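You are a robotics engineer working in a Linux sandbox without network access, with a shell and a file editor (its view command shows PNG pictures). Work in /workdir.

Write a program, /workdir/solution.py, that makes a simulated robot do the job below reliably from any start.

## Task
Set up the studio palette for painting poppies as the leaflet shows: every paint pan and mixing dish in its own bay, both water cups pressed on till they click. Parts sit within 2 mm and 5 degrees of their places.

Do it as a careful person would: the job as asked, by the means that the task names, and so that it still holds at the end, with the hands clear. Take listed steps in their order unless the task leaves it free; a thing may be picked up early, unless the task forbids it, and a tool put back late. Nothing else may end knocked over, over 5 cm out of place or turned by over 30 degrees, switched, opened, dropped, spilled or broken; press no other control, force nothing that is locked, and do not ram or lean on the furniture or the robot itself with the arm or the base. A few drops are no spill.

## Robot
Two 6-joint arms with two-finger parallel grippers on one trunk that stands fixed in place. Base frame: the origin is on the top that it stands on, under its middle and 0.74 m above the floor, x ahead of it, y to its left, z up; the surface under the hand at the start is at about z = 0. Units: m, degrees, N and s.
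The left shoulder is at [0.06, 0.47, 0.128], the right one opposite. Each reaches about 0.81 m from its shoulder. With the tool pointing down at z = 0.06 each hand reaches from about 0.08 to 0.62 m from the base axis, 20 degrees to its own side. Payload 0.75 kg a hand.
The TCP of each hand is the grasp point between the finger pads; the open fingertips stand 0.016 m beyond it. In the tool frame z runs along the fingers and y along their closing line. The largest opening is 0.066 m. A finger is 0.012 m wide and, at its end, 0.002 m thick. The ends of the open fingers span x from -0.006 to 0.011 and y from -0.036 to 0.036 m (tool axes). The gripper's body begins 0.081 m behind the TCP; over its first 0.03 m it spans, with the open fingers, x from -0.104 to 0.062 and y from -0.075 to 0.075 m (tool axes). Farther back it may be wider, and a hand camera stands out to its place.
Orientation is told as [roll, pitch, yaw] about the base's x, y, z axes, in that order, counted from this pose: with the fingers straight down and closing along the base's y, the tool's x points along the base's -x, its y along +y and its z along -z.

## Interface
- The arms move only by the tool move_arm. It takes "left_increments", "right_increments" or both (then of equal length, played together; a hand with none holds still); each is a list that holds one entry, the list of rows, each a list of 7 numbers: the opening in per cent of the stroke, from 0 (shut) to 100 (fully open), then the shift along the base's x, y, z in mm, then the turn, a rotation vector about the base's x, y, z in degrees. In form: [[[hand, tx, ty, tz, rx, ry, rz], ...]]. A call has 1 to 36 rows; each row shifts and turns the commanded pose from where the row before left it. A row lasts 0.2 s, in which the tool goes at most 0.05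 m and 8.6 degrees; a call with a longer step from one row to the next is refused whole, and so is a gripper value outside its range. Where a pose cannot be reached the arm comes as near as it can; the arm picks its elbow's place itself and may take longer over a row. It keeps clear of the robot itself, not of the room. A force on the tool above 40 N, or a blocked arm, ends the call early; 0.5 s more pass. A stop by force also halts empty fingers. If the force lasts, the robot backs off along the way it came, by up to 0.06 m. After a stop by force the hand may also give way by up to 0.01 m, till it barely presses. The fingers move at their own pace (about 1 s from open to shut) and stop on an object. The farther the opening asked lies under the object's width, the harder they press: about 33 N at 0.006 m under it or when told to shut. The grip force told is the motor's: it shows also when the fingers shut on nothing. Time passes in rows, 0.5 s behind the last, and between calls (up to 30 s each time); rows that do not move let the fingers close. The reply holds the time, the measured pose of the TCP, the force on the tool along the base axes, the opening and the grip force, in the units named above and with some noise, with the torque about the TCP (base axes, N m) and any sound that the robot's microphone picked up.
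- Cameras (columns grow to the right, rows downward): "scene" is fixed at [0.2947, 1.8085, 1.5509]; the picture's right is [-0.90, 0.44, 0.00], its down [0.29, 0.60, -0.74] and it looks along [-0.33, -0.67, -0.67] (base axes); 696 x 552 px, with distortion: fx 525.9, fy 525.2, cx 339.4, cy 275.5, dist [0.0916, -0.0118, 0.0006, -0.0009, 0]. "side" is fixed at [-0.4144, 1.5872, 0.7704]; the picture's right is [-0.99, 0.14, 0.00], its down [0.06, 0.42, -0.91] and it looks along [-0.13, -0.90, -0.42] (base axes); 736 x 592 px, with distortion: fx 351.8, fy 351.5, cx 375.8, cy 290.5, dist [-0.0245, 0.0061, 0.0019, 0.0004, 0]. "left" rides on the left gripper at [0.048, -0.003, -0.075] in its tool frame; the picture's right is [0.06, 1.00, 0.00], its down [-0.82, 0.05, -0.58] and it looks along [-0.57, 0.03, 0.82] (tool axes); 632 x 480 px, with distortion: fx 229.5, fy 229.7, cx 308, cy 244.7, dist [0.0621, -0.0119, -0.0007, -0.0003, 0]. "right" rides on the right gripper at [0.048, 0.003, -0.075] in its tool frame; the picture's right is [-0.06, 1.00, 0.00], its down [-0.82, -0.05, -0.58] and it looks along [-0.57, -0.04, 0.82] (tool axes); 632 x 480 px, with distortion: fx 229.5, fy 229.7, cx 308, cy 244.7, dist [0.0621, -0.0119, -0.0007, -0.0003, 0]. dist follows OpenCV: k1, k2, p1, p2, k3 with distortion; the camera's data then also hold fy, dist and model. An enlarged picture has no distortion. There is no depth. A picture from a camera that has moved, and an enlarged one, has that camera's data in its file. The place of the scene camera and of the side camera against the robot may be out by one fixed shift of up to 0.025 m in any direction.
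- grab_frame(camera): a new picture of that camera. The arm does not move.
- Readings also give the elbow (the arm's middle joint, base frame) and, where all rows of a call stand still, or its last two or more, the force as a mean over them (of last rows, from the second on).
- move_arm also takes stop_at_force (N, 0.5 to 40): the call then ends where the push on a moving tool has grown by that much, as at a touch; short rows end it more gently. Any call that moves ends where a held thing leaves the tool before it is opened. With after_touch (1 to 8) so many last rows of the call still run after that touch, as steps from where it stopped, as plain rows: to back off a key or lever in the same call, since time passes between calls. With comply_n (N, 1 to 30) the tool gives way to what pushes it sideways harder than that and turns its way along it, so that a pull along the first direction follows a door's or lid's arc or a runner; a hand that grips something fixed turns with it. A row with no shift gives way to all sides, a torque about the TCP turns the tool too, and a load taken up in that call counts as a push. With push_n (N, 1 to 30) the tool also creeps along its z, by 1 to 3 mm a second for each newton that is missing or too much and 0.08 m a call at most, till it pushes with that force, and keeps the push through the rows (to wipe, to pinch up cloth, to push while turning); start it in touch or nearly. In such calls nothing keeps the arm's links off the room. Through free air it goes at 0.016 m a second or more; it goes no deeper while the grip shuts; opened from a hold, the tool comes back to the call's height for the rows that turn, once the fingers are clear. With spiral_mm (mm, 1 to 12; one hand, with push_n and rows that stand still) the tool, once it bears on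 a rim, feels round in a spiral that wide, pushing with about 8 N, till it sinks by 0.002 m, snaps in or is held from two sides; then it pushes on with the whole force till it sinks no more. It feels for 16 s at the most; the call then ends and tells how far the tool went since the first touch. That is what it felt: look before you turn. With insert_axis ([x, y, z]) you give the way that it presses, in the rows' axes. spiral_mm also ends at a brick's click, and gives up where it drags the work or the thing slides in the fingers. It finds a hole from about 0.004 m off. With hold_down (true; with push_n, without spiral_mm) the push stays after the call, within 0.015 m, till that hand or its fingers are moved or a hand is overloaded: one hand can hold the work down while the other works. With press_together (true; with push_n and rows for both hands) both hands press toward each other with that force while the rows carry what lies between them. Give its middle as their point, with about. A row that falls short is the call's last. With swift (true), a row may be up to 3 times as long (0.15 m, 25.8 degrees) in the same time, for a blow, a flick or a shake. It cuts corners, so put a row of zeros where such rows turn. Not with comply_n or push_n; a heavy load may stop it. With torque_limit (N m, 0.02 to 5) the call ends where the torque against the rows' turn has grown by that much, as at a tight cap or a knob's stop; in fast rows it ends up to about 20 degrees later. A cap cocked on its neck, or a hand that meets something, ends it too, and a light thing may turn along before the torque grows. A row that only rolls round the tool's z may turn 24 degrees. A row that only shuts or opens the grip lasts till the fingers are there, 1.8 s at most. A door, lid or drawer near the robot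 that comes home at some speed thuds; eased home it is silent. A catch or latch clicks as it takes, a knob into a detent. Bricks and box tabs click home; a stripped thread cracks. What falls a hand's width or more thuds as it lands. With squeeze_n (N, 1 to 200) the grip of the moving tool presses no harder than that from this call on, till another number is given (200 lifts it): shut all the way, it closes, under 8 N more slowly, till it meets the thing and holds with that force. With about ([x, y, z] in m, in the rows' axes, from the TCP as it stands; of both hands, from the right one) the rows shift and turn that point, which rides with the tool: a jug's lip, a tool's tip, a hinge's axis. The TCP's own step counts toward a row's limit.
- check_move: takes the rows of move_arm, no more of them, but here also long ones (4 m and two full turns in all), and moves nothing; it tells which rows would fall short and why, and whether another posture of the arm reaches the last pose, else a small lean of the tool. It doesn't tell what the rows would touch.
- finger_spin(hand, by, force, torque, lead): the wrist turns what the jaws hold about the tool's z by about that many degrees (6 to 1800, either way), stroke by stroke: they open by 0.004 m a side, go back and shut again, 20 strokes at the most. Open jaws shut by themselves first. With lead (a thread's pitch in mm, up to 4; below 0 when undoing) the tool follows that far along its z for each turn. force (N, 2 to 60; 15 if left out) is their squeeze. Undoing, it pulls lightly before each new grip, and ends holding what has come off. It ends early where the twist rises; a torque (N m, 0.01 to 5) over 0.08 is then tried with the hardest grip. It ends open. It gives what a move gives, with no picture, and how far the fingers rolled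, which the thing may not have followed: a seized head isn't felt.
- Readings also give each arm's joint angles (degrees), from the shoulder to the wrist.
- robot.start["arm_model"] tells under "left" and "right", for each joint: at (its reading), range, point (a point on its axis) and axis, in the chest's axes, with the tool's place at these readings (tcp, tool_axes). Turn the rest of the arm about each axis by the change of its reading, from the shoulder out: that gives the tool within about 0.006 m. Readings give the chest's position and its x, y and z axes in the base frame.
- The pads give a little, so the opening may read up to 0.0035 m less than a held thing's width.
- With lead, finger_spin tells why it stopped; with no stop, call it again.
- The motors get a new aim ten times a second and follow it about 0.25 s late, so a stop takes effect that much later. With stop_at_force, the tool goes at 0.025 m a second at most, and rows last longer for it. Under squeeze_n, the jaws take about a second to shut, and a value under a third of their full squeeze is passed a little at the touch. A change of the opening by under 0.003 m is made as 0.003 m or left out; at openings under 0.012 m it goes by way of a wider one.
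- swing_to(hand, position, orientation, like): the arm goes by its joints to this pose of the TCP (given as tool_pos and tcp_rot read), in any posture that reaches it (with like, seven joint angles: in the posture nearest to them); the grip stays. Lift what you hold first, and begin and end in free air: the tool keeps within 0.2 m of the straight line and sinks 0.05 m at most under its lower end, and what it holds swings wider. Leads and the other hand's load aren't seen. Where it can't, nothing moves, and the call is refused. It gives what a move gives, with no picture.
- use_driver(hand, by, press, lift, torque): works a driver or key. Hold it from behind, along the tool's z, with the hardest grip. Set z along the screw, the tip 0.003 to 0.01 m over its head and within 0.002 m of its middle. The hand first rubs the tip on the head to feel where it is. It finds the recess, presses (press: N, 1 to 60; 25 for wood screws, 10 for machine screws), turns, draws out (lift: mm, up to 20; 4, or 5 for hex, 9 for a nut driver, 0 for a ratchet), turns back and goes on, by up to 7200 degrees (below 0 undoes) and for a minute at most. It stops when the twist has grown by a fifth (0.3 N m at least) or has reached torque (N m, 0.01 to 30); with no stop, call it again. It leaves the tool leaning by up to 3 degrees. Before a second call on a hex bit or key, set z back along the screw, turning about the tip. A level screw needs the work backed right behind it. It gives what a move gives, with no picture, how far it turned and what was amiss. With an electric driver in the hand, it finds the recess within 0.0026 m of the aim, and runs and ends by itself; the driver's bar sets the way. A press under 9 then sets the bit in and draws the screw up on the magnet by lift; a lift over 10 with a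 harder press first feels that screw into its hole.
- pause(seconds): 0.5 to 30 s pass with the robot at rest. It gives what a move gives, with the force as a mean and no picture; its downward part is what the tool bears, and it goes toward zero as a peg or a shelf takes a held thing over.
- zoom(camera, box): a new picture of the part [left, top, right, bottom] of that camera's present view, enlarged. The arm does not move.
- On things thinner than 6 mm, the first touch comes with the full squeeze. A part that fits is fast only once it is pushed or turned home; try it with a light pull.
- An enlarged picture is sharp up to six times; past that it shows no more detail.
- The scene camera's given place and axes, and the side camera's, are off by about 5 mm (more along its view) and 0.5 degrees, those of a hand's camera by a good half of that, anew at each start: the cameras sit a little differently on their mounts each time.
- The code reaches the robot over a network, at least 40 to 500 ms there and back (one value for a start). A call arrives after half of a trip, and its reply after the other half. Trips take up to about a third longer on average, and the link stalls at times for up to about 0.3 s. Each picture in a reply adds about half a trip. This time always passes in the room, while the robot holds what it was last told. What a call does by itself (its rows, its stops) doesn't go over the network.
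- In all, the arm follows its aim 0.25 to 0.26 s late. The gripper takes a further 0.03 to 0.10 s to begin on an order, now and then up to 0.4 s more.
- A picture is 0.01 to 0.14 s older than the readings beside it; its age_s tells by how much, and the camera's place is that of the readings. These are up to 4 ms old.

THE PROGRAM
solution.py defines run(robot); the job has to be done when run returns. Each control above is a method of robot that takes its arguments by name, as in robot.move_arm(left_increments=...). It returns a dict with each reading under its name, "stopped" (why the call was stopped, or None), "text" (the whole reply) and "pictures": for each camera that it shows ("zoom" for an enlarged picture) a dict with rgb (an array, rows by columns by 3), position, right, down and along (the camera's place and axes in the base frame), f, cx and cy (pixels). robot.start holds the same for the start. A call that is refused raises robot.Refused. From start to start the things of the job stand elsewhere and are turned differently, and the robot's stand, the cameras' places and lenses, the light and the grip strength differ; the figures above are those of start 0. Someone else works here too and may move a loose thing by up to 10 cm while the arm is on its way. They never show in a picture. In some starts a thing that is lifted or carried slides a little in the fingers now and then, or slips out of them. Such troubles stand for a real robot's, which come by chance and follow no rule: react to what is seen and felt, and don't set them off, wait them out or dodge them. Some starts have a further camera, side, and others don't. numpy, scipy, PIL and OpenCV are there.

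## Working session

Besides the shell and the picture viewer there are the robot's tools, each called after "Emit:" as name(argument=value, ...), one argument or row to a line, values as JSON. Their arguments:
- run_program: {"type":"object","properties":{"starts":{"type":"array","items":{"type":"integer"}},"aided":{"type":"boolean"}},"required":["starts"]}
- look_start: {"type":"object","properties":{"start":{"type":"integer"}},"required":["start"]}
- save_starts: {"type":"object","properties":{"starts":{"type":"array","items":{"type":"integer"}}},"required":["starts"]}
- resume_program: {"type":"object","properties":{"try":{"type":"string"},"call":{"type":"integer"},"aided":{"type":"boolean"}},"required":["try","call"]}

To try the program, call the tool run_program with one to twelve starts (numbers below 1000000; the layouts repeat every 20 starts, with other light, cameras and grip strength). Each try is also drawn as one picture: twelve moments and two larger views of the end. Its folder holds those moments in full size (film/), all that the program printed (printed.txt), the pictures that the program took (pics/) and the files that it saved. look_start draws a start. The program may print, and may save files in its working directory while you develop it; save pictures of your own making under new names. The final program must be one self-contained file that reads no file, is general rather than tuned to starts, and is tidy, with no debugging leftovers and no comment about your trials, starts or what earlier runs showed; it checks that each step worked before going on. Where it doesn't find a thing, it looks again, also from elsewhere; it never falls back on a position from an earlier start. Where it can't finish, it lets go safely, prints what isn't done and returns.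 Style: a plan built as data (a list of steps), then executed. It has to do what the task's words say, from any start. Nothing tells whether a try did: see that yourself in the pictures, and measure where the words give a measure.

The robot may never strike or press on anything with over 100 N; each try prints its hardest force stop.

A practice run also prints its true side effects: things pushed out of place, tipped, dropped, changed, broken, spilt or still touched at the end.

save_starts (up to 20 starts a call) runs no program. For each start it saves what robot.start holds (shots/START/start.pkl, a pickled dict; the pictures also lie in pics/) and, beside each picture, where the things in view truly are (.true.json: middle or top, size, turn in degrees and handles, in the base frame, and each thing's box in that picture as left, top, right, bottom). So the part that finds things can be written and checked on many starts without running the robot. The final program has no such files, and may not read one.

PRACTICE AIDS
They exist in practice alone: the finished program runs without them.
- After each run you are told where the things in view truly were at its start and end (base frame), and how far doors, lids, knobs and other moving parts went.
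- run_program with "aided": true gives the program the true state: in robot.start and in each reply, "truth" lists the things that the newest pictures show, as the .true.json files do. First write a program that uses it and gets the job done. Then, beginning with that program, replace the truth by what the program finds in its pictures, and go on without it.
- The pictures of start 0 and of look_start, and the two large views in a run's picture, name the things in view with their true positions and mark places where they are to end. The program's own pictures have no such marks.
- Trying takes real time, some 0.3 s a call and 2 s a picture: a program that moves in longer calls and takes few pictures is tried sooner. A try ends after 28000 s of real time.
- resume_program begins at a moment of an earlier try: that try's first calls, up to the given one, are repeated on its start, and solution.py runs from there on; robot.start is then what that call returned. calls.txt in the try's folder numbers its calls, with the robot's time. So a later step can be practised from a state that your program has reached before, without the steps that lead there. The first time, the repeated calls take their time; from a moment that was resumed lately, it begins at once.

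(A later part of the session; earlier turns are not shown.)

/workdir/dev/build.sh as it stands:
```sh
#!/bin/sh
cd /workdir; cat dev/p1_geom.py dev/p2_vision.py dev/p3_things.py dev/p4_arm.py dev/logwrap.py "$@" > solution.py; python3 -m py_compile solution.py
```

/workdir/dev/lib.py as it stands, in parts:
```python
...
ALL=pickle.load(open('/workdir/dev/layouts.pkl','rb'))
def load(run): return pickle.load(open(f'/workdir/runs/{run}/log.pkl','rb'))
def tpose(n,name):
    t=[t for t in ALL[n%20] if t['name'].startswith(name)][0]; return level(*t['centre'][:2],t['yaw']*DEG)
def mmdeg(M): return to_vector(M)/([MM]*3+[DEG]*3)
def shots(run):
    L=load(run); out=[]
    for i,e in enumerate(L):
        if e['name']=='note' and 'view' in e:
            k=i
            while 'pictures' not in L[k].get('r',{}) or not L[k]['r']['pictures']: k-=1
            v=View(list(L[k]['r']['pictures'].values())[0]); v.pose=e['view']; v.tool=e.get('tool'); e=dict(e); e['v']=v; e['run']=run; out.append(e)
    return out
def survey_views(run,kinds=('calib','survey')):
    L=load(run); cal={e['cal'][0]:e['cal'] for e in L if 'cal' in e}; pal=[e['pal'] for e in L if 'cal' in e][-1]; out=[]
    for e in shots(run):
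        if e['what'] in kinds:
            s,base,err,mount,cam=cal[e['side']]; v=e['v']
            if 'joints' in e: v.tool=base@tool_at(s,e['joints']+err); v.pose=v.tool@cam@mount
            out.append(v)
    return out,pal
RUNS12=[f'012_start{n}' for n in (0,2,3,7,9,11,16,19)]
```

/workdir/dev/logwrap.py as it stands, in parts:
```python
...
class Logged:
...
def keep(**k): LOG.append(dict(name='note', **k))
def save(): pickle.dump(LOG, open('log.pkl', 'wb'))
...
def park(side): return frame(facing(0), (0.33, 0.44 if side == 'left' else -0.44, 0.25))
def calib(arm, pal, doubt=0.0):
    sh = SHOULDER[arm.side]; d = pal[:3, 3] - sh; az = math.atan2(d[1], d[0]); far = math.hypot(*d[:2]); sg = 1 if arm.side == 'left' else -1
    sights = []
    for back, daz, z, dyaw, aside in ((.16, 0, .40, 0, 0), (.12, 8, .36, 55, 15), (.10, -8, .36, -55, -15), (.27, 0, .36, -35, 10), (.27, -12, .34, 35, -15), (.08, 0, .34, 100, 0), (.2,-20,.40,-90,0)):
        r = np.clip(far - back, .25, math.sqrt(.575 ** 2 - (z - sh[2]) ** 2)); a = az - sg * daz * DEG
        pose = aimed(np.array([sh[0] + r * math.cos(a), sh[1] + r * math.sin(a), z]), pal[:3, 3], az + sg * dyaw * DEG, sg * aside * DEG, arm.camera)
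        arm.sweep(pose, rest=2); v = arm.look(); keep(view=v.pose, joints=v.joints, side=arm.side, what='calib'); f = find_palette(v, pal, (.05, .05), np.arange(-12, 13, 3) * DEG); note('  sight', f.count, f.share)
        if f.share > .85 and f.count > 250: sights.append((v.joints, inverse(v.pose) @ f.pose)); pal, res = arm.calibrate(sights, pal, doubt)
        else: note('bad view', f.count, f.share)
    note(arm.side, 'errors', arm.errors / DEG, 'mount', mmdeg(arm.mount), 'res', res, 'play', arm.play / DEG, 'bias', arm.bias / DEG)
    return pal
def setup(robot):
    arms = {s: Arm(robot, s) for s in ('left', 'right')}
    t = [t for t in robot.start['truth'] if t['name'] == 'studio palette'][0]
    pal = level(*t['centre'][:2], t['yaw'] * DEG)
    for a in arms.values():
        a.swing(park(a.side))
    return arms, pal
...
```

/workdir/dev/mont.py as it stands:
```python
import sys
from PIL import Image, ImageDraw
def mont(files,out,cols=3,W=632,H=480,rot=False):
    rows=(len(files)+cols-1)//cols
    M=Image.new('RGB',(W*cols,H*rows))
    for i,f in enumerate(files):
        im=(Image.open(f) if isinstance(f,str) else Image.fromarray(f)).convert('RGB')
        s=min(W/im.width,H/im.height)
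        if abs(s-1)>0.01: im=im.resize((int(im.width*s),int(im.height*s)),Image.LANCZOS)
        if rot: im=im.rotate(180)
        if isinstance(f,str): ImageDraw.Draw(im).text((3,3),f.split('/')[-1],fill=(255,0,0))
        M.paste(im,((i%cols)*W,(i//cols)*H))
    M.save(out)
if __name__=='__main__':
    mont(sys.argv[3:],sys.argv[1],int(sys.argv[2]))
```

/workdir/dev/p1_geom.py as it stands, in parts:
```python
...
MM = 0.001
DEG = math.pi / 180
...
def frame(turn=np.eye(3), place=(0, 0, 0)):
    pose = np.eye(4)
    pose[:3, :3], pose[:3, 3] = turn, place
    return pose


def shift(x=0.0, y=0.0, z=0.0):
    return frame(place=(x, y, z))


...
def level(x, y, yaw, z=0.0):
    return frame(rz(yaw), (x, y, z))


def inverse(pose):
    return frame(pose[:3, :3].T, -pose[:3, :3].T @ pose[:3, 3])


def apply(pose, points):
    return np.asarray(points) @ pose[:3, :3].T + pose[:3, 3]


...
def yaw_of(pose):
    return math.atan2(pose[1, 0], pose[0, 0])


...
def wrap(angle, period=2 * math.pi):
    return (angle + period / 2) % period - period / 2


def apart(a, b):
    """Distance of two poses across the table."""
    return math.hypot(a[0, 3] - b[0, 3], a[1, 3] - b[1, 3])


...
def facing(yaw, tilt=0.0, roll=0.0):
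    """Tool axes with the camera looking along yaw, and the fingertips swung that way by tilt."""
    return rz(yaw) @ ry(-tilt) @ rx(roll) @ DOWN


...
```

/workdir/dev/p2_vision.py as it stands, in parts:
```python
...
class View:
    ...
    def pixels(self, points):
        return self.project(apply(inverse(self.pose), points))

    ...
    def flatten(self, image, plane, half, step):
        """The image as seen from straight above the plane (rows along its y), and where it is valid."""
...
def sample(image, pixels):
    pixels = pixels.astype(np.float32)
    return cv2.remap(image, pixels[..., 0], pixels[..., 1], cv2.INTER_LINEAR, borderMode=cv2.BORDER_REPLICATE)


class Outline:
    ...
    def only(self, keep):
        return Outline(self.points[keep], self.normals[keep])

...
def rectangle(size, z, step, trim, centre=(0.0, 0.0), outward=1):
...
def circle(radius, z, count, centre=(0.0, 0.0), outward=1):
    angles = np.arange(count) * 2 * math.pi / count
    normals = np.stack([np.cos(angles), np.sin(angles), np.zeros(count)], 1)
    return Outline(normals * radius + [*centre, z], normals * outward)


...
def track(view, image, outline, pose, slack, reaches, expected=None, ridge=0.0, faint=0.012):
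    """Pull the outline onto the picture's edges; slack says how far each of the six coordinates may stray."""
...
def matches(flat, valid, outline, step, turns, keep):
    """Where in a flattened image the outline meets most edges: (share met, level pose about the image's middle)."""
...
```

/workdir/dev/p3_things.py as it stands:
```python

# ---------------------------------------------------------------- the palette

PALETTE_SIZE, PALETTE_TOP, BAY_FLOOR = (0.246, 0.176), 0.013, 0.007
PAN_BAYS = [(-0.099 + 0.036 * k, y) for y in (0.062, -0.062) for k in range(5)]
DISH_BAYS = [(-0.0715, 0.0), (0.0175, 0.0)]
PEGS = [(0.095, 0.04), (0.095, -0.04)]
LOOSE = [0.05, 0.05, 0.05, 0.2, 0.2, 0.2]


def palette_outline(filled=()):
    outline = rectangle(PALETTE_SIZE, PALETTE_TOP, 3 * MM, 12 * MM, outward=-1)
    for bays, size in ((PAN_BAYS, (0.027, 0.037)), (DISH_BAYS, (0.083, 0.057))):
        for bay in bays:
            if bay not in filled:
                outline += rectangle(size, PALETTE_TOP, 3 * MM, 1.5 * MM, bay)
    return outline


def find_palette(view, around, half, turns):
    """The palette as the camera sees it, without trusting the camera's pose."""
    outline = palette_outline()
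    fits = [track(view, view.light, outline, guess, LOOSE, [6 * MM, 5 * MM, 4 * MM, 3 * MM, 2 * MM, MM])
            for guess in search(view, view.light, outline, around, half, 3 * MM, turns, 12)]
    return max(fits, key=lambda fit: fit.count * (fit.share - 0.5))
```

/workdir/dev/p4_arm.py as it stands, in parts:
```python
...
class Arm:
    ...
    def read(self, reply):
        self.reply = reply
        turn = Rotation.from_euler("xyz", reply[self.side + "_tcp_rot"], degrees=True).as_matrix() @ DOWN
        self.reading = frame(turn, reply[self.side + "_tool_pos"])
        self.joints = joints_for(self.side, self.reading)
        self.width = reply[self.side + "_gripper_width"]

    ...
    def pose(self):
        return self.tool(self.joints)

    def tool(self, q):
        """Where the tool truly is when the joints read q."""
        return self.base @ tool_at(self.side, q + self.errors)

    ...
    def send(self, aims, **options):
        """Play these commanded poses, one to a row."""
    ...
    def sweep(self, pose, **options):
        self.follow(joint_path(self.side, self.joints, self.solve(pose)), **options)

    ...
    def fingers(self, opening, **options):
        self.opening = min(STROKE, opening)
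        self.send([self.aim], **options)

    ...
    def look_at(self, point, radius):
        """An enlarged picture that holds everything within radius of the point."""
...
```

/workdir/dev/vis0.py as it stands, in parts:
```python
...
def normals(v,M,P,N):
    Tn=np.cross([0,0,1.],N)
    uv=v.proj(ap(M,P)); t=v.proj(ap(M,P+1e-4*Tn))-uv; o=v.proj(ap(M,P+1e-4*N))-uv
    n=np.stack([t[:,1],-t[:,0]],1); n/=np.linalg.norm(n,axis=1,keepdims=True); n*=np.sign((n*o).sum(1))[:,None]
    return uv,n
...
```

View /workdir/v/a.png

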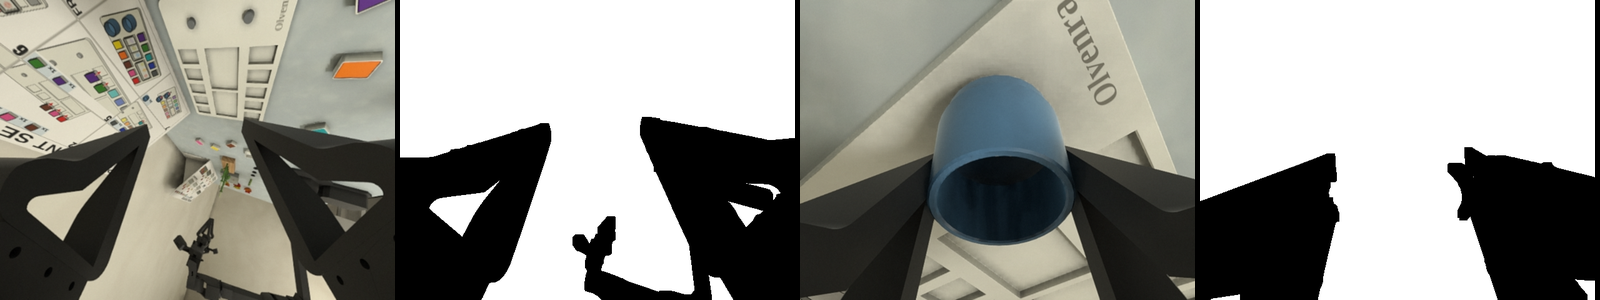

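```bash
cd /workdir; cat > dev/p5_chart.py <<'EOF'


# ---------------------------------------------------------------- the table from above

CELL = 2 * MM
TABLE = level(0.38, -0.06, 0), (0.42, 0.66)


def hue(colour):
    """The part of a logarithmic colour that shadows leave alone."""
    return colour - colour.mean(-1, keepdims=True)


def middle(stack):
    """Median over the first axis, leaving out what is not a number."""
    count = np.isfinite(stack).sum(0)[None]
    ordered = np.sort(stack, 0)
    return sum(np.take_along_axis(ordered, np.maximum(k, 0), 0)[0] for k in ((count - 1) // 2, count // 2)) / 2


class Chart:
    """Several views laid over each other on a level plane, in colours counted from that of the bare table."""

    def __init__(self, views, around, half, height):
        self.around, layers = around, []
        xs, ys = (np.arange(-round(h / CELL), round(h / CELL) + 1) * CELL for h in half)
        self.points = apply(around, np.stack([*np.meshgrid(xs, ys), np.zeros((len(ys), len(xs)))], -1))
        for view in views:
            flat, valid = view.flatten(view.colour - view.bare, around @ shift(z=height), half, CELL)
            eye = view.pose[:3, 3]
            valid &= np.linalg.norm(self.points[..., :2] - eye[:2], axis=2) < 1.2 * eye[2]
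            layers.append(np.where(valid[..., None], flat, np.nan))
        colour = middle(np.array(layers))
        self.valid = np.isfinite(colour[..., 0])
        self.colour = np.nan_to_num(colour).astype(np.float32)
        self.light = self.colour.mean(2)

    def mean(self, pose, size):
        """The colour of a rectangle."""
        grid = np.stack([*np.meshgrid(*(np.linspace(-s / 2, s / 2, 7) for s in size)), np.zeros((7, 7))], -1)
        cells = apply(inverse(self.around) @ pose, grid)[..., :2] / CELL + np.array(self.valid.shape[::-1]) // 2
        return np.median(sample(self.colour, cells), (0, 1))

    def find(self, image, outline, turns, keep, where):
        edge = outline.cells(CELL)
        found = matches(np.pad(image, edge, "edge"), np.pad(self.valid & where, edge), outline, CELL, turns, keep)
        return [(score, self.around @ pose) for score, pose in found]
EOF
cat >> dev/lib.py <<'EOF'
def prepared(run):
    V,pal=survey_views(run); L=load(run); sides=[e['side'] for e in shots(run) if e['what'] in('calib','survey')]
    for s in set(sides):
        W=[v for v,t in zip(V,sides) if t==s]; F=[v.flatten(v.colour,shift(.3,0,0),(.2,.45),8*MM) for v in W]
        tint=np.median(np.concatenate([hue(f[ok]) for f,ok in F]),0)
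        for v in W:
            f,ok=v.flatten(v.colour,shift(*v.pose[:2,3]),(.3,.3),8*MM); f=f[ok]-tint
            v.bare=tint+np.median(f[np.linalg.norm(hue(f),axis=1)<.04])
    n=int(run.split('start')[1]); g=pal@inverse(tpose(n,'studio'))
    return V,pal,[(t['name'],g@level(*t['centre'][:2],t['yaw']*DEG)) for t in ALL[n%20]]
def picture(ch): return np.ascontiguousarray((np.exp(ch.colour)*150*ch.valid[...,None]).clip(0,255).astype(np.uint8).transpose(1,0,2)[::-1,::-1])
EOF
cat > dev/t9.py <<'EOF'
exec(open('dev/lib.py').read())
C={}; out={}
for run in RUNS12:
    V,pal,T=prepared(run); t0=time.time(); ch=Chart(V,*TABLE,.016); out[run]=(ch.__dict__,pal,T)
    for name,P in T:
        if 'pan' in name or 'cup' in name: C.setdefault(name,[]).append(ch.mean(P,(.012,.02)))
    C.setdefault('palette',[]).append(ch.mean(pal@shift(.095,0),(.02,.04)))
print(time.time()-t0)
pickle.dump(out,open('dev/charts.pkl','wb'))
for k,c in C.items(): c=np.array(c); print(f'{k:24s}',c.mean(0),'hue sd',hue(c).std(0),'light',c.mean(1).min().round(2),c.mean(1).max().round(2))
ims=[]
for run in ('012_start2','012_start9','012_start11','012_start3'):
    ch=Chart.__new__(Chart); ch.__dict__=out[run][0]; ims.append(picture(ch))
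mont(ims,'v/a.png',2,W=926,H=590)
EOF
python3 dev/t9.py
```

```text
1.0894427299499512
scarlet paint pan        [ 0.22 -0.95 -1.09] hue sd [0.14 0.04 0.1 ] light -0.8 -0.37
rose paint pan           [ 0.24 -0.53 -0.15] hue sd [0.03 0.03 0.  ] light -0.21 -0.06
sienna paint pan         [-0.38 -0.9  -1.26] hue sd [0.02 0.01 0.03] light -0.89 -0.78
orange paint pan         [ 0.29 -0.35 -1.45] hue sd [0.07 0.05 0.12] light -0.64 -0.35
lemon paint pan          [ 0.28  0.14 -2.04] hue sd [0.05 0.06 0.11] light -0.62 -0.42
grey paint pan           [-0.6  -0.62 -0.61] hue sd [0.01 0.   0.01] light -0.78 -0.36
ultramarine paint pan    [-1.09 -0.88 -0.06] hue sd [0.04 0.01 0.05] light -0.78 -0.41
turquoise paint pan      [-1.18 -0.09 -0.06] hue sd [0.06 0.03 0.03] light -0.53 -0.35
sap green paint pan      [-0.81 -0.28 -1.09] hue sd [0.01 0.07 0.07] light -0.83 -0.31
violet paint pan         [-0.48 -1.01 -0.2 ] hue sd [0.01 0.05 0.03] light -0.66 -0.43
clip-on water cup        [-1.18 -0.93 -0.71] hue sd [0.04 0.01 0.03] light -1.19 -0.7
palette                  [0.25 0.21 0.18] hue sd [0. 0. 0.] light 0.18 0.27
```

View /workdir/v/a.png

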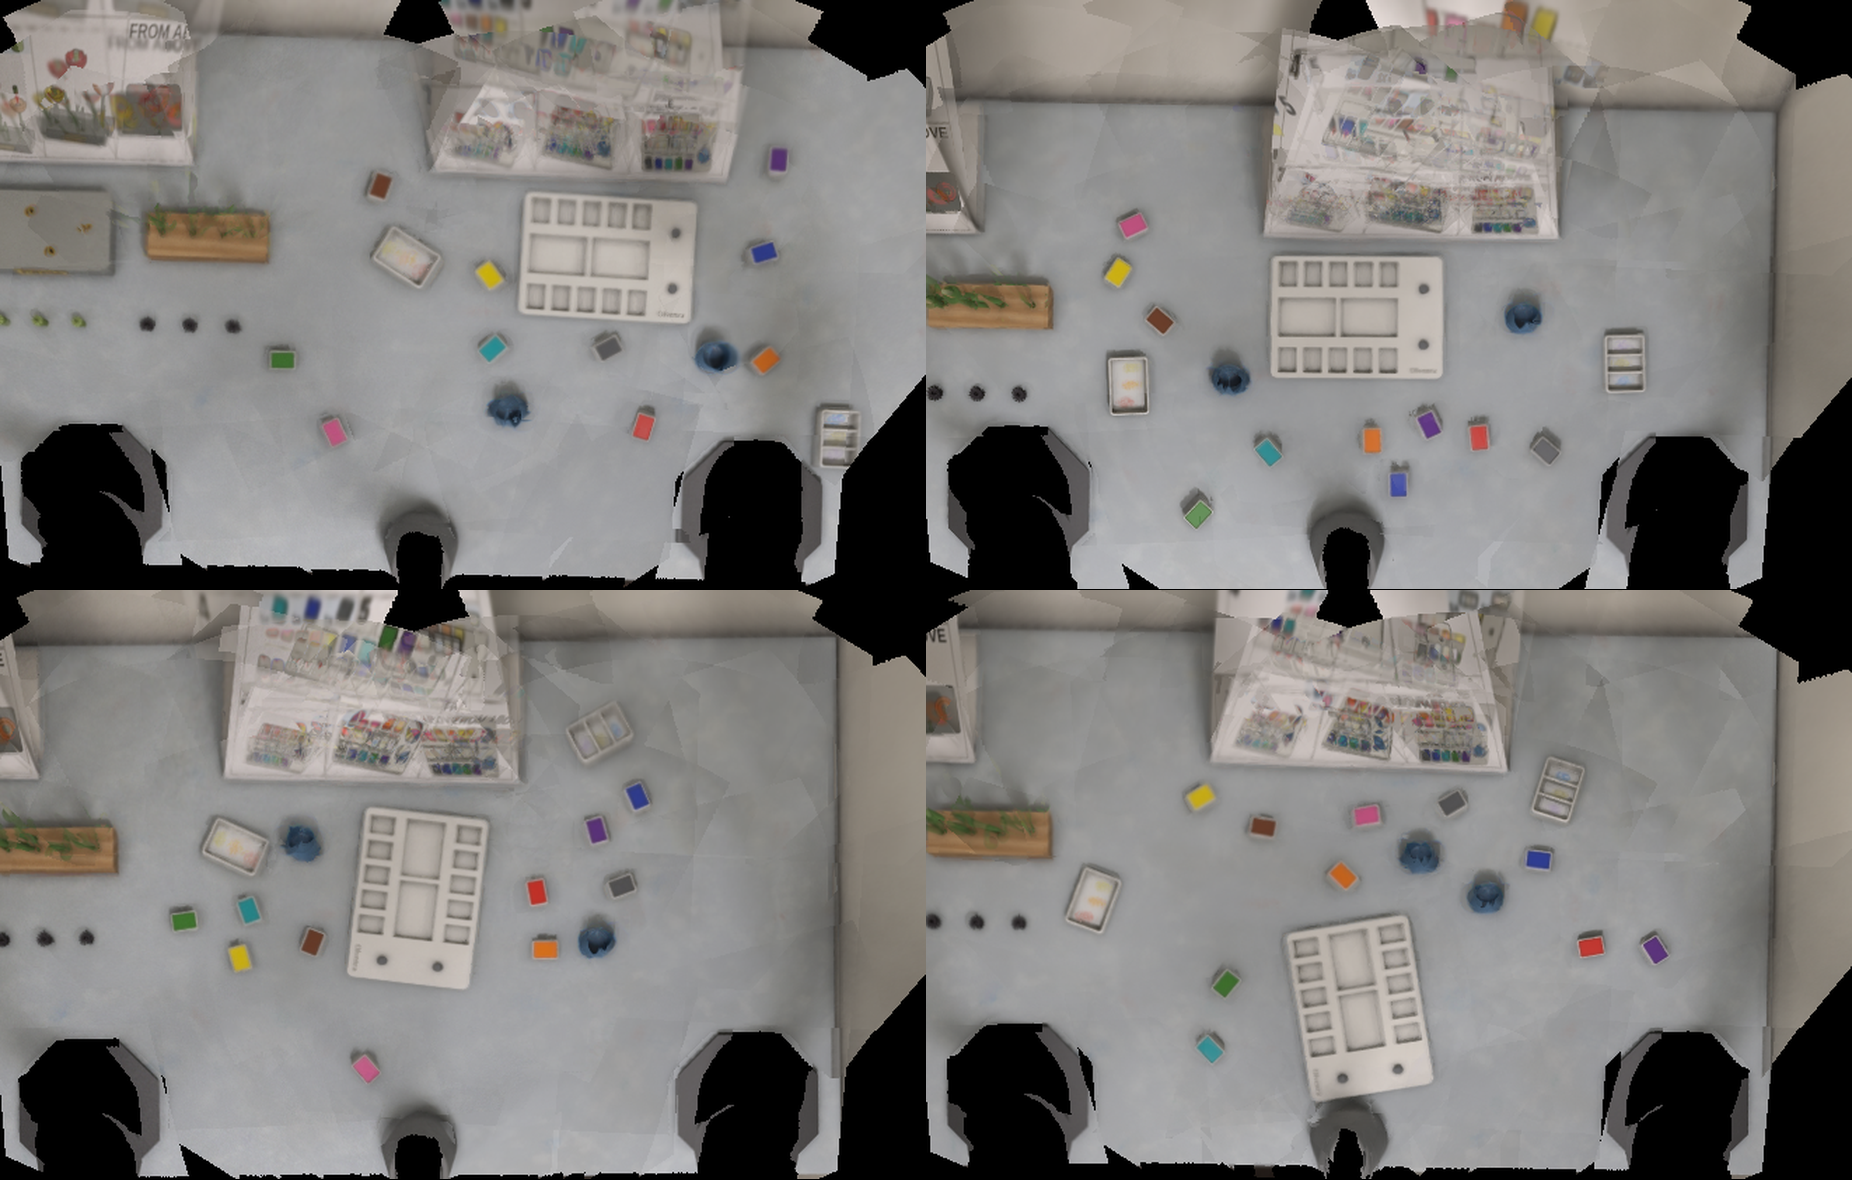

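```bash
cd /workdir; cat > dev/t10.py <<'EOF'
exec(open('dev/lib.py').read())
D=pickle.load(open('dev/charts.pkl','rb'))
def rep(tag,found,true,per):
    o=[];used=set()
    for n,P in true:
        k=min(range(len(found)),key=lambda k:apart(found[k][1],P)); s,Q=found[k]; o.append(f'{s:.2f}/{apart(P,Q)/MM:.0f}/{wrap(yaw_of(P)-yaw_of(Q),per)/DEG:.0f}')
    false=[f'{s:.2f}@{Q[0,3]:.2f},{Q[1,3]:.2f}' for s,Q in found if all(apart(Q,P)>.02 for n,P in true)][:3]
    print('  ',tag,' '.join(o),'| false',' '.join(false))
for run,(d,pal,T) in D.items():
    ch=Chart.__new__(Chart); ch.__dict__=d; print(run); t0=time.time()
    loc=apply(inverse(pal),ch.points); where=(abs(loc[...,0])>.123)|(abs(loc[...,1])>.088)
    paint=np.linalg.norm(hue(ch.colour),axis=2)-.7*ch.light
    rep('pan',ch.find(-paint,rectangle((.0235,.0335),0,2*MM,2*MM),np.arange(0,180,6)*DEG,60,where),[t for t in T if 'pan' in t[0]],math.pi)
    rim=rectangle((.0746,.0486),0,2*MM,4*MM)+rectangle((.0834,.0574),0,2*MM,4*MM,outward=-1)
    rep('dish',ch.find(ch.light,rim,np.arange(0,180,3)*DEG,20,where),[t for t in T if 'dish' in t[0]],math.pi)
    h=hue(ch.colour); like=np.exp(-(np.linalg.norm(h-hue(np.array([-1.18,-.93,-.71])),axis=2)/.2)**2)*(ch.light<-.4)
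    b=cv2.GaussianBlur(like.astype(np.float32),(0,0),6); pk=np.argwhere((b==ndimage.maximum_filter(b,15))&(b>.01)); found=sorted([(b[tuple(p)],shift(*ch.points[tuple(p)])) for p in pk],key=lambda f:-f[0])
    rep('cup',found,[t for t in T if 'cup' in t[0]],1e-9)
    # leaflet
    warm=np.clip((ch.colour[...,0]-ch.colour[...,2])/.08,0,1)*.5+np.clip(ch.light/.2,-1,1)*.5
    U=rectangle((.06,.42),0,2*MM,2*MM,(.03,0),outward=-1); U=U.only(U.normals[:,0]>-.5)
    f=ch.find(warm*.3,U,np.arange(-15,16,1)*DEG,4,((abs(loc[...,0])>.128)|(abs(loc[...,1])>.093)))
    L=[P@level(0,-0.0965,math.pi/2) for n,P in T if 'leaflet' in n]
    print('   leaflet',[f'{s:.2f}@{Q[0,3]:.3f},{Q[1,3]:.3f},{yaw_of(Q)/DEG:.0f}' for s,Q in f],[mmdeg(P)[[0,1,5]] for P in L],round(time.time()-t0,1))
EOF
python3 dev/t10.py
```

```text
012_start0
   pan 0.87/2/1 0.78/3/-2 0.89/2/-0 0.87/1/2 0.86/1/3 0.72/3/-4 0.86/3/-1 0.83/1/-0 0.87/1/-0 0.86/2/-1 | false 0.75@0.73,0.01 0.74@0.71,0.07 0.70@0.44,0.40
   dish 0.55/3/-0 0.63/1/-0 | false 0.41@0.52,-0.35 0.38@0.43,0.56 0.38@0.56,-0.08
   cup 0.74/1/-0 0.79/3/0 | false 0.14@0.55,-0.07 0.09@0.56,-0.13 0.07@0.77,0.11
   leaflet ['0.68@0.528,0.040,2', '0.51@0.528,0.016,2', '0.51@0.526,0.084,2', '0.49@0.526,0.100,2'] [array([532.57,  38.3 ,   1.75])] 2.5
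012_start2
   pan 0.88/1/0 0.77/3/1 0.85/1/-2 0.88/1/-2 0.86/0/0 0.65/1/4 0.87/1/-2 0.86/1/-1 0.84/2/-1 0.81/1/-5 | false 0.74@0.28,-0.43 0.69@0.65,0.43 0.68@0.72,0.49
   dish 0.56/2/0 0.43/1/0 | false 0.35@0.47,0.35 0.33@0.46,0.31 0.31@0.15,-0.60
   cup 0.80/2/-0 0.72/3/-0 | false 0.16@0.59,-0.26 0.12@0.58,-0.40 0.10@0.75,-0.20
   leaflet ['0.56@0.548,-0.232,-2', '0.42@0.546,-0.272,-2', '0.42@0.570,0.536,-2', '0.42@0.546,-0.264,-2'] [] 2.5
012_start3
   pan 0.90/1/-2 0.80/2/-4 0.86/3/1 0.88/1/-3 0.86/2/1 0.72/1/1 0.87/1/-2 0.84/1/2 0.86/1/2 0.86/1/2 | false 0.66@0.63,0.59 0.65@0.75,0.11 0.65@0.35,-0.21
   dish 0.51/4/0 0.56/1/1 | false 0.41@0.57,-0.14 0.39@0.58,-0.11 0.37@0.49,-0.29
   cup 0.80/1/-0 0.77/4/0 | false 0.21@0.58,-0.04 0.12@0.57,-0.13 0.11@0.57,-0.19
   leaflet ['0.67@0.548,-0.016,-2', '0.52@0.548,0.026,-2', '0.51@0.546,-0.058,-2', '0.50@0.550,0.044,-2'] [array([553.16, -17.49,  -2.9 ])] 2.5
012_start7
   pan 0.89/3/-3 0.77/2/2 0.87/2/-1 0.88/1/-2 0.89/2/-1 0.70/6/1 0.88/5/-3 0.86/3/2 0.86/2/0 0.84/1/1 | false 0.75@0.15,-0.26 0.68@0.65,0.24 0.65@0.61,-0.16
   dish 0.53/3/0 0.62/2/0 | false 0.38@0.56,-0.15 0.36@0.43,-0.20 0.36@0.44,0.54
   cup 0.78/5/0 0.68/6/-0 | false 0.12@0.55,-0.15 0.11@0.56,-0.20 0.11@0.56,-0.06
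   leaflet ['0.66@0.526,-0.030,2', '0.49@0.526,-0.010,2', '0.49@0.526,0.006,2', '0.49@0.528,-0.076,2'] [] 2.4
012_start9
   pan 0.86/1/-1 0.79/3/1 0.89/2/1 0.87/1/2 0.89/2/-4 0.52/2/1 0.84/3/1 0.85/3/-1 0.81/3/-1 0.85/2/1 | false 0.74@0.77,-0.28 0.69@0.25,0.17 0.69@0.26,0.15
   dish 0.40/4/-1 0.49/3/-2 | false 0.36@0.49,-0.24 0.35@0.49,-0.22 0.34@0.49,-0.25
   cup 0.75/1/0 0.75/6/-0 | false 0.10@0.49,-0.09 0.09@0.48,-0.21 0.06@0.48,-0.26
   leaflet ['0.68@0.460,-0.090,0', '0.49@0.460,-0.116,0', '0.48@0.460,-0.138,0', '0.47@0.460,-0.042,0'] [array([461.6 , -92.12,  -1.41])] 2.5
012_start11
   pan 0.90/1/-2 0.78/2/-1 0.86/0/-4 0.89/0/0 0.88/2/-2 0.70/1/1 0.87/2/-1 0.86/2/1 0.85/3/-4 0.84/2/-2 | false 0.84@0.73,0.05 0.75@0.77,0.15 0.70@0.29,-0.26
   dish 0.50/3/-1 0.49/4/-2 | false 0.39@0.58,-0.04 0.36@0.43,0.48 0.36@0.56,-0.05
   cup 0.81/1/0 0.73/3/0 | false 0.16@0.54,-0.04 0.10@0.77,0.16 0.10@0.55,-0.09
   leaflet ['0.67@0.528,0.070,-1', '0.51@0.526,0.046,-1', '0.49@0.526,0.022,-1', '0.49@0.528,0.108,-1'] [array([532.9 ,  69.98,  -1.7 ])] 2.4
012_start16
   pan 0.88/1/-3 0.79/3/-1 0.84/3/-4 0.85/1/0 0.86/1/4 0.71/1/1 0.87/0/-3 0.84/3/3 0.85/2/-4 0.80/2/-4 | false 0.74@0.23,-0.14 0.70@0.75,0.09 0.68@0.75,0.11
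   dish 0.45/1/1 0.53/1/-1 | false 0.33@0.58,-0.34 0.30@0.46,0.56 0.29@0.45,0.52
   cup 0.82/1/-0 0.78/3/-0 | false 0.15@0.57,-0.14 0.13@0.58,-0.04 0.10@0.59,0.00
   leaflet ['0.66@0.546,-0.022,-1', '0.48@0.546,0.026,0', '0.46@0.548,0.038,-1', '0.46@0.546,-0.072,-1'] [array([552.13, -21.88,  -0.96])] 2.4
012_start19
   pan 0.91/3/-1 0.75/3/-3 0.88/4/-3 0.90/4/1 0.89/2/0 0.75/2/-2 0.87/4/-3 0.84/3/-1 0.87/1/-2 0.88/1/0 | false 0.70@0.34,0.25 0.68@0.64,0.58 0.67@0.34,0.27
   dish 0.63/5/-2 0.60/0/-2 | false 0.36@0.36,-0.22 0.35@0.32,-0.19 0.29@0.50,0.37
   cup 0.75/1/0 0.80/3/-0 | false 0.13@0.59,-0.00 0.12@0.58,-0.09 0.12@0.59,-0.15
   leaflet ['0.66@0.546,0.016,4', '0.52@0.548,-0.002,4', '0.50@0.544,0.064,4', '0.49@0.550,-0.034,4'] [] 2.4
```

```bash
cd /workdir; cat > dev/t11.py <<'EOF'
exec(open('dev/lib.py').read())
S=[e for r in('010_start13','010_start15','010_start12') for e in shots(r) if e['what'] in('gripped','held')]
def paleness(v):
    rgb=cv2.GaussianBlur(v.rgb,(0,0),.6)/[1.08,1,.85]; return ((rgb.min(2)+4)/(rgb.max(2)+4)).astype(np.float32)
def model(kind,eye):
    if 'cup' in kind: return circle(.01825,.0391,90)
    if 'pan' in kind:
        o=rectangle((.0227,.0327) if 'grey' not in kind else (.0233,.0333),.0172,MM,2.5*MM); lean=-((eye-o.points)*o.normals).sum(1)/(eye[2]-.016); o.points[lean>0,2]-=.0007
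        return o.only(lean<.25) if 'grey' in kind else o
    o=rectangle((.077,.051),.0163,1.5*MM,5*MM)
    f=rectangle((.0704,.0443),.0053,1.5*MM,2*MM,outward=-1); up=f.points+(eye-f.points)*(.011/(eye[2]-.005)); return o+f.only((abs(up[:,0])<.036)&(abs(up[:,1])<.023))
ims=[]
for e in S:
    v=e['v']; kind=e['kind']; img=paleness(v) if 'pan' in kind and 'grey' not in kind else v.light
    if e['what']=='gripped':
        P=e['part']; o=model(kind,apply(inverse(P),v.pose[:3,3])); f3=track(v,img,o,P,[.02,.02,.3*MM,.1*DEG,.1*DEG,.2 if 'cup' not in kind else 1e-4],(8*MM,5*MM,3*MM,2*MM,MM,.5*MM)); H=inverse(v.tool)@f3.pose
    f=track(v,img,o,v.tool@H,[5*MM,.3*MM,5*MM,.3*DEG,10*DEG,.3*DEG],(2*MM,MM,.5*MM,.4*MM)); d=mmdeg(inverse(v.tool@H)@f.pose)
    if e['what']=='gripped': d0=d; s0=f.share
    else: print(f'{kind:24s}',f'tilt {math.degrees(math.asin(-H[2,0])):4.0f} {f3.share:.2f} {s0:.2f} {f.share:.2f}',d0[[0,2,4]],'change',d-d0)
    im=v.rgb.astype(np.uint8).copy()
    for p in v.pixels(apply(f.pose,o.points)): cv2.circle(im,(int(p[0]),int(p[1])),2,(0,255,0),-1)
    ims.append(im)
mont(ims[:40],'v/a.png',8,W=250,H=190)
EOF
python3 dev/t11.py
```

```text
sienna paint pan         tilt  -25 1.00 1.00 1.00 [ 0.17 -0.11 -0.05] change [-0.06 -0.03  0.07  0.03  0.01  0.18]
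clip-on water cup        tilt   -0 1.00 1.00 0.00 [ 0.07 -0.04 -0.07] change [-0.07 -0.01  0.04 -0.    0.07 -0.  ]
grey paint pan           tilt  -25 1.00 1.00 0.00 [-0.27 -0.04  0.6 ] change [ 0.27 -0.    0.04  0.02 -0.6  -0.01]
rose paint pan           tilt  -25 0.81 1.00 1.00 [ 1.23 -0.24 -1.79] change [-0.38 -0.05  0.26  0.02  0.13  0.08]
lemon paint pan          tilt    0 1.00 1.00 1.00 [-0.09  0.07  0.17] change [ 0.14  0.04 -0.31  0.05  0.05 -0.02]
plain mixing dish        tilt  -25 0.81 0.85 0.82 [-0.32  0.29  0.16] change [ 1.18  0.11 -0.54  0.02 -0.43 -0.06]
grey paint pan           tilt   -0 1.00 1.00 0.00 [-0.18 -0.02  0.49] change [ 0.18 -0.    0.02  0.01 -0.49 -0.01]
ultramarine paint pan    tilt  -25 1.00 1.00 1.00 [ 0.28 -0.11 -0.33] change [ 0.46 -0.01 -0.23  0.03 -0.33  0.06]
sienna paint pan         tilt  -25 1.00 1.00 1.00 [ 0.18 -0.1  -0.11] change [-0.4  -0.03  0.13 -0.    0.46 -0.07]
plain mixing dish        tilt    0 0.89 0.91 1.00 [-0.13  0.23  0.32] change [ 0.03  0.03  0.   -0.06 -0.08 -0.11]
clip-on water cup        tilt  -25 1.00 1.00 1.00 [-0.07  0.02  0.09] change [-0.35 -0.14  0.22 -0.01 -0.06 -0.  ]
ultramarine paint pan    tilt    0 1.00 1.00 1.00 [ 0.46 -0.48 -0.65] change [-0.79  0.06  0.93 -0.09  0.69 -0.08]
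divided mixing dish      tilt  -25 0.69 0.70 0.80 [-0.01  0.11 -0.1 ] change [-0.37  0.08  0.15 -0.09  0.28 -0.19]
```

View /workdir/v/a.png

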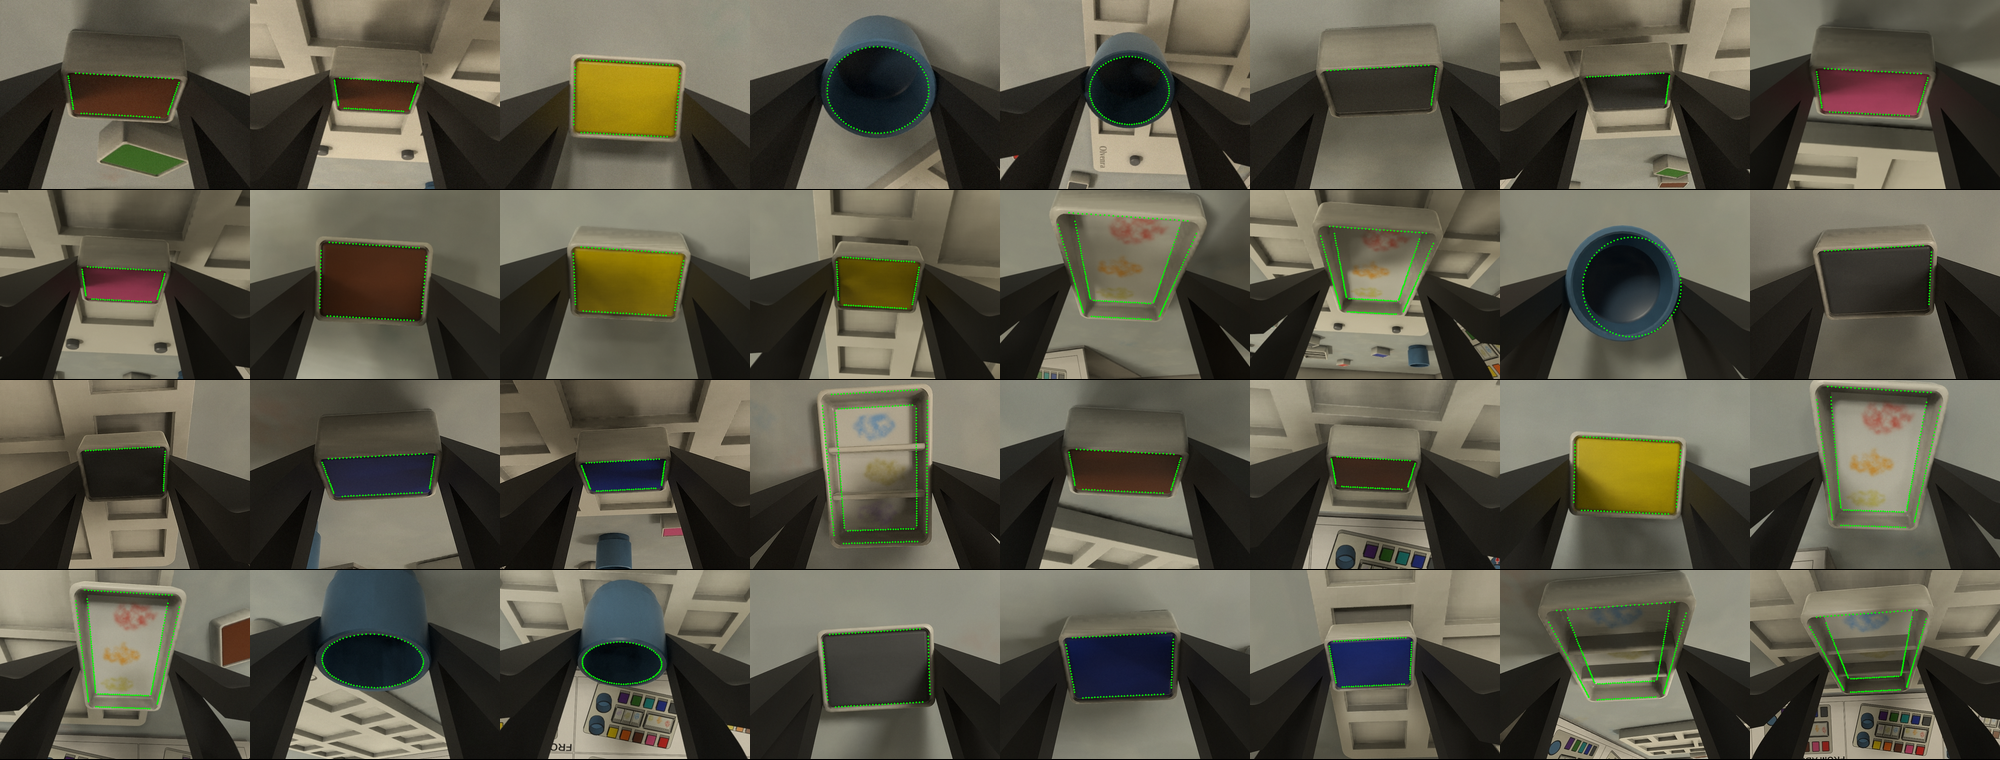

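```bash
cd /workdir; cat > dev/e9.py <<'EOF'
def run(robot):
    robot = Logged(robot)
    try:
        print({k: [j['range'] for j in v['joints']] if 'joints' in v else v for k, v in robot.start['arm_model'].items() if k == 'right'})
        arms, pal = setup(robot)
        for s, A in arms.items(): calib(A, pal); A.sweep(park(s))
        L, R = arms['left'], arms['right']
        for yaw in (-90, 0):
            L.sweep(frame(facing(yaw * DEG), (.3, .17, .15)), rest=2); c = apply(L.pose, [0, 0, -.07])
            R.sweep(frame(facing(90 * DEG, 70 * DEG), (.3, -.06, .27)), rest=2)
            for w in ((.066, .036) if yaw else (.036,)):
                L.fingers(w); L.send([L.aim] * 3); v = R.look_at(c, .11); keep(view=v.pose, tool=L.pose, what=w)
            R.sweep(frame(facing(90 * DEG, 70 * DEG), (.3, -.14, .27)))
    finally: save()
EOF
sed -i 's/def calib(arm, pal, doubt=0.0)/def calib(arm, pal, doubt=1e-5)/; s/; note(.  sight., f.count, f.share)//' dev/logwrap.py; sh dev/build.sh dev/e9.py
```

```text
(no output)
```

Emit:
run_program(
  starts=[7],
  aided=true,
)

```text
start 7: the program ran to its end; ended at 115 s after 49 calls; force stops 0; side effects: none; picture: runs/013_start7/film.png
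truly, at the start (base frame, m): studio palette middle [0.388, 0.071, 0.01], turned -178.0 degrees; scarlet paint pan middle [0.374, -0.27, 0.008], turned 40.0 degrees; rose paint pan middle [0.169, 0.217, 0.008], turned -69.0 degrees; sienna paint pan middle [0.479, 0.269, 0.008], turned 78.0 degrees; orange paint pan middle [0.296, -0.072, 0.008], turned -67.0 degrees; lemon paint pan middle [0.477, 0.361, 0.008], turned -54.0 degrees; grey paint pan middle [0.574, -0.32, 0.008], turned -52.0 degrees; ultramarine paint pan middle [0.49, -0.386, 0.008], turned -92.0 degrees; turquoise paint pan middle [0.253, 0.279, 0.008], turned -9.0 degrees; sap green paint pan middle [0.226, 0.35, 0.008], turned 169.0 degrees; violet paint pan middle [0.185, 0.046, 0.008], turned 140.0 degrees; plain mixing dish middle [0.383, 0.277, 0.008], turned -71.0 degrees; divided mixing dish middle [0.46, -0.185, 0.008], turned 25.0 degrees; clip-on water cup middle [0.628, 0.247, 0.019], turned 126.0 degrees; clip-on water cup middle [0.166, -0.257, 0.019], turned 137.0 degrees; medium poppy stem middle [0.446, 0.452, 0.076], turned -90.0 degrees
truly, at the end (base frame, m): studio palette middle [0.388, 0.071, 0.01], turned -178.0 degrees; scarlet paint pan middle [0.374, -0.27, 0.008], turned 40.0 degrees; rose paint pan middle [0.169, 0.217, 0.008], turned -69.0 degrees; sienna paint pan middle [0.479, 0.269, 0.008], turned 78.0 degrees; orange paint pan middle [0.296, -0.072, 0.008], turned -67.0 degrees; lemon paint pan middle [0.477, 0.361, 0.008], turned -54.0 degrees; grey paint pan middle [0.574, -0.32, 0.008], turned -52.0 degrees; ultramarine paint pan middle [0.49, -0.386, 0.008], turned -92.0 degrees; turquoise paint pan middle [0.253, 0.279, 0.008], turned -9.0 degrees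; sap green paint pan middle [0.226, 0.35, 0.008], turned 169.0 degrees; violet paint pan middle [0.185, 0.046, 0.008], turned 140.0 degrees; plain mixing dish middle [0.383, 0.277, 0.008], turned -71.0 degrees; divided mixing dish middle [0.46, -0.185, 0.008], turned 25.0 degrees; clip-on water cup middle [0.628, 0.247, 0.019], turned 126.0 degrees; clip-on water cup middle [0.166, -0.257, 0.019], turned 137.0 degrees; medium poppy stem middle [0.446, 0.452, 0.076], turned -90.0 degrees
{'right': {'at': [52.48, 18.68, 0.0, 67.92, 0.04, 94.36, 52.21], 'range': [[-175.0, 175.0], [-104.0, 70.0], [0.0, 0.0], [2.0, 178.0], [-175.0, 175.0], [-105.0, 126.0], [-175.0, 175.0]], 'point': [[0.06, -0.47, -0.048], [0.06, -0.47, 0.0], [0.06, -0.47, 0.0], [0.1529, -0.3491, 0.2652], [0.2745, -0.1907, 0.277], [0.3353, -0.1116, 0.283], [0.3342, -0.1129, 0.1782]], 'axis': [[0.0, 0.0, 1.0], [-0.7931, 0.6091, 0.0], [0.0, 0.0, 0.0], [-0.7931, 0.6091, 0.0], [0.608, 0.7917, 0.0594], [-0.7931, 0.6091, 0.0007], [-0.0107, -0.0128, -0.9999]], 'slides': [False, False, False, False, False, False, False], 'tcp': [0.3332, -0.1141, 0.0833], 'tool_axes': [[-0.9999, -0.0038, 0.01], [-0.0039, 0.9999, -0.0127], [-0.0099, -0.0128, -0.9999]]}}
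left errors [ 0.    0.14 -0.06  2.21 -3.48  4.88] mount [ 0.49  0.41  0.69  0.04 -0.18 -0.08] res [1.71 2.12 0.96 2.32 2.02 0.89 0.63] play [0.11 0.57 0.38 0.3  0.18 0.29] bias [-0.11 -0.63 -0.48  0.02  0.18 -0.22]
right errors [ 0.   -0.4  -0.11 -0.57  1.41  1.06] mount [-0.76 -0.6   1.14 -0.19  0.4   0.28] res [1.39 0.92 0.71 1.25 0.59 1.53 1.2 ] play [0.16 0.68 0.35 0.36 0.23 0.22] bias [ 0.08 -0.8  -0.83 -0.08  0.28  0.16]
```

```bash
cd /workdir; cat > dev/t12.py <<'EOF'
exec(open('dev/lib.py').read())
ims=[]
for k,e in enumerate([e for e in shots('013_start7') if 'tool' in e]):
    v=e['v']; im=cv2.resize((255*(v.rgb/255)**.55).astype(np.uint8),None,fx=1,fy=1); T=e['tool']
    for z in (16,0,-20,-40,-60,-75,-90,-105,-130):
        for a in range(-110,111,10):
            if k<2 and abs(a)>80: continue
            p=v.pixels(apply(T,np.array([0,a,z] if k<2 else [a,0,z])*MM)); cv2.circle(im,(int(p[0]),int(p[1])),2 if a%50==0 else 1,(255,0,0) if z in(0,-75) else (0,255,0),-1)
    ims.append(im[::-1,::-1].copy())
mont(ims,'v/a.png',3)
EOF
python3 dev/t12.py
```

```text
(no output)
```

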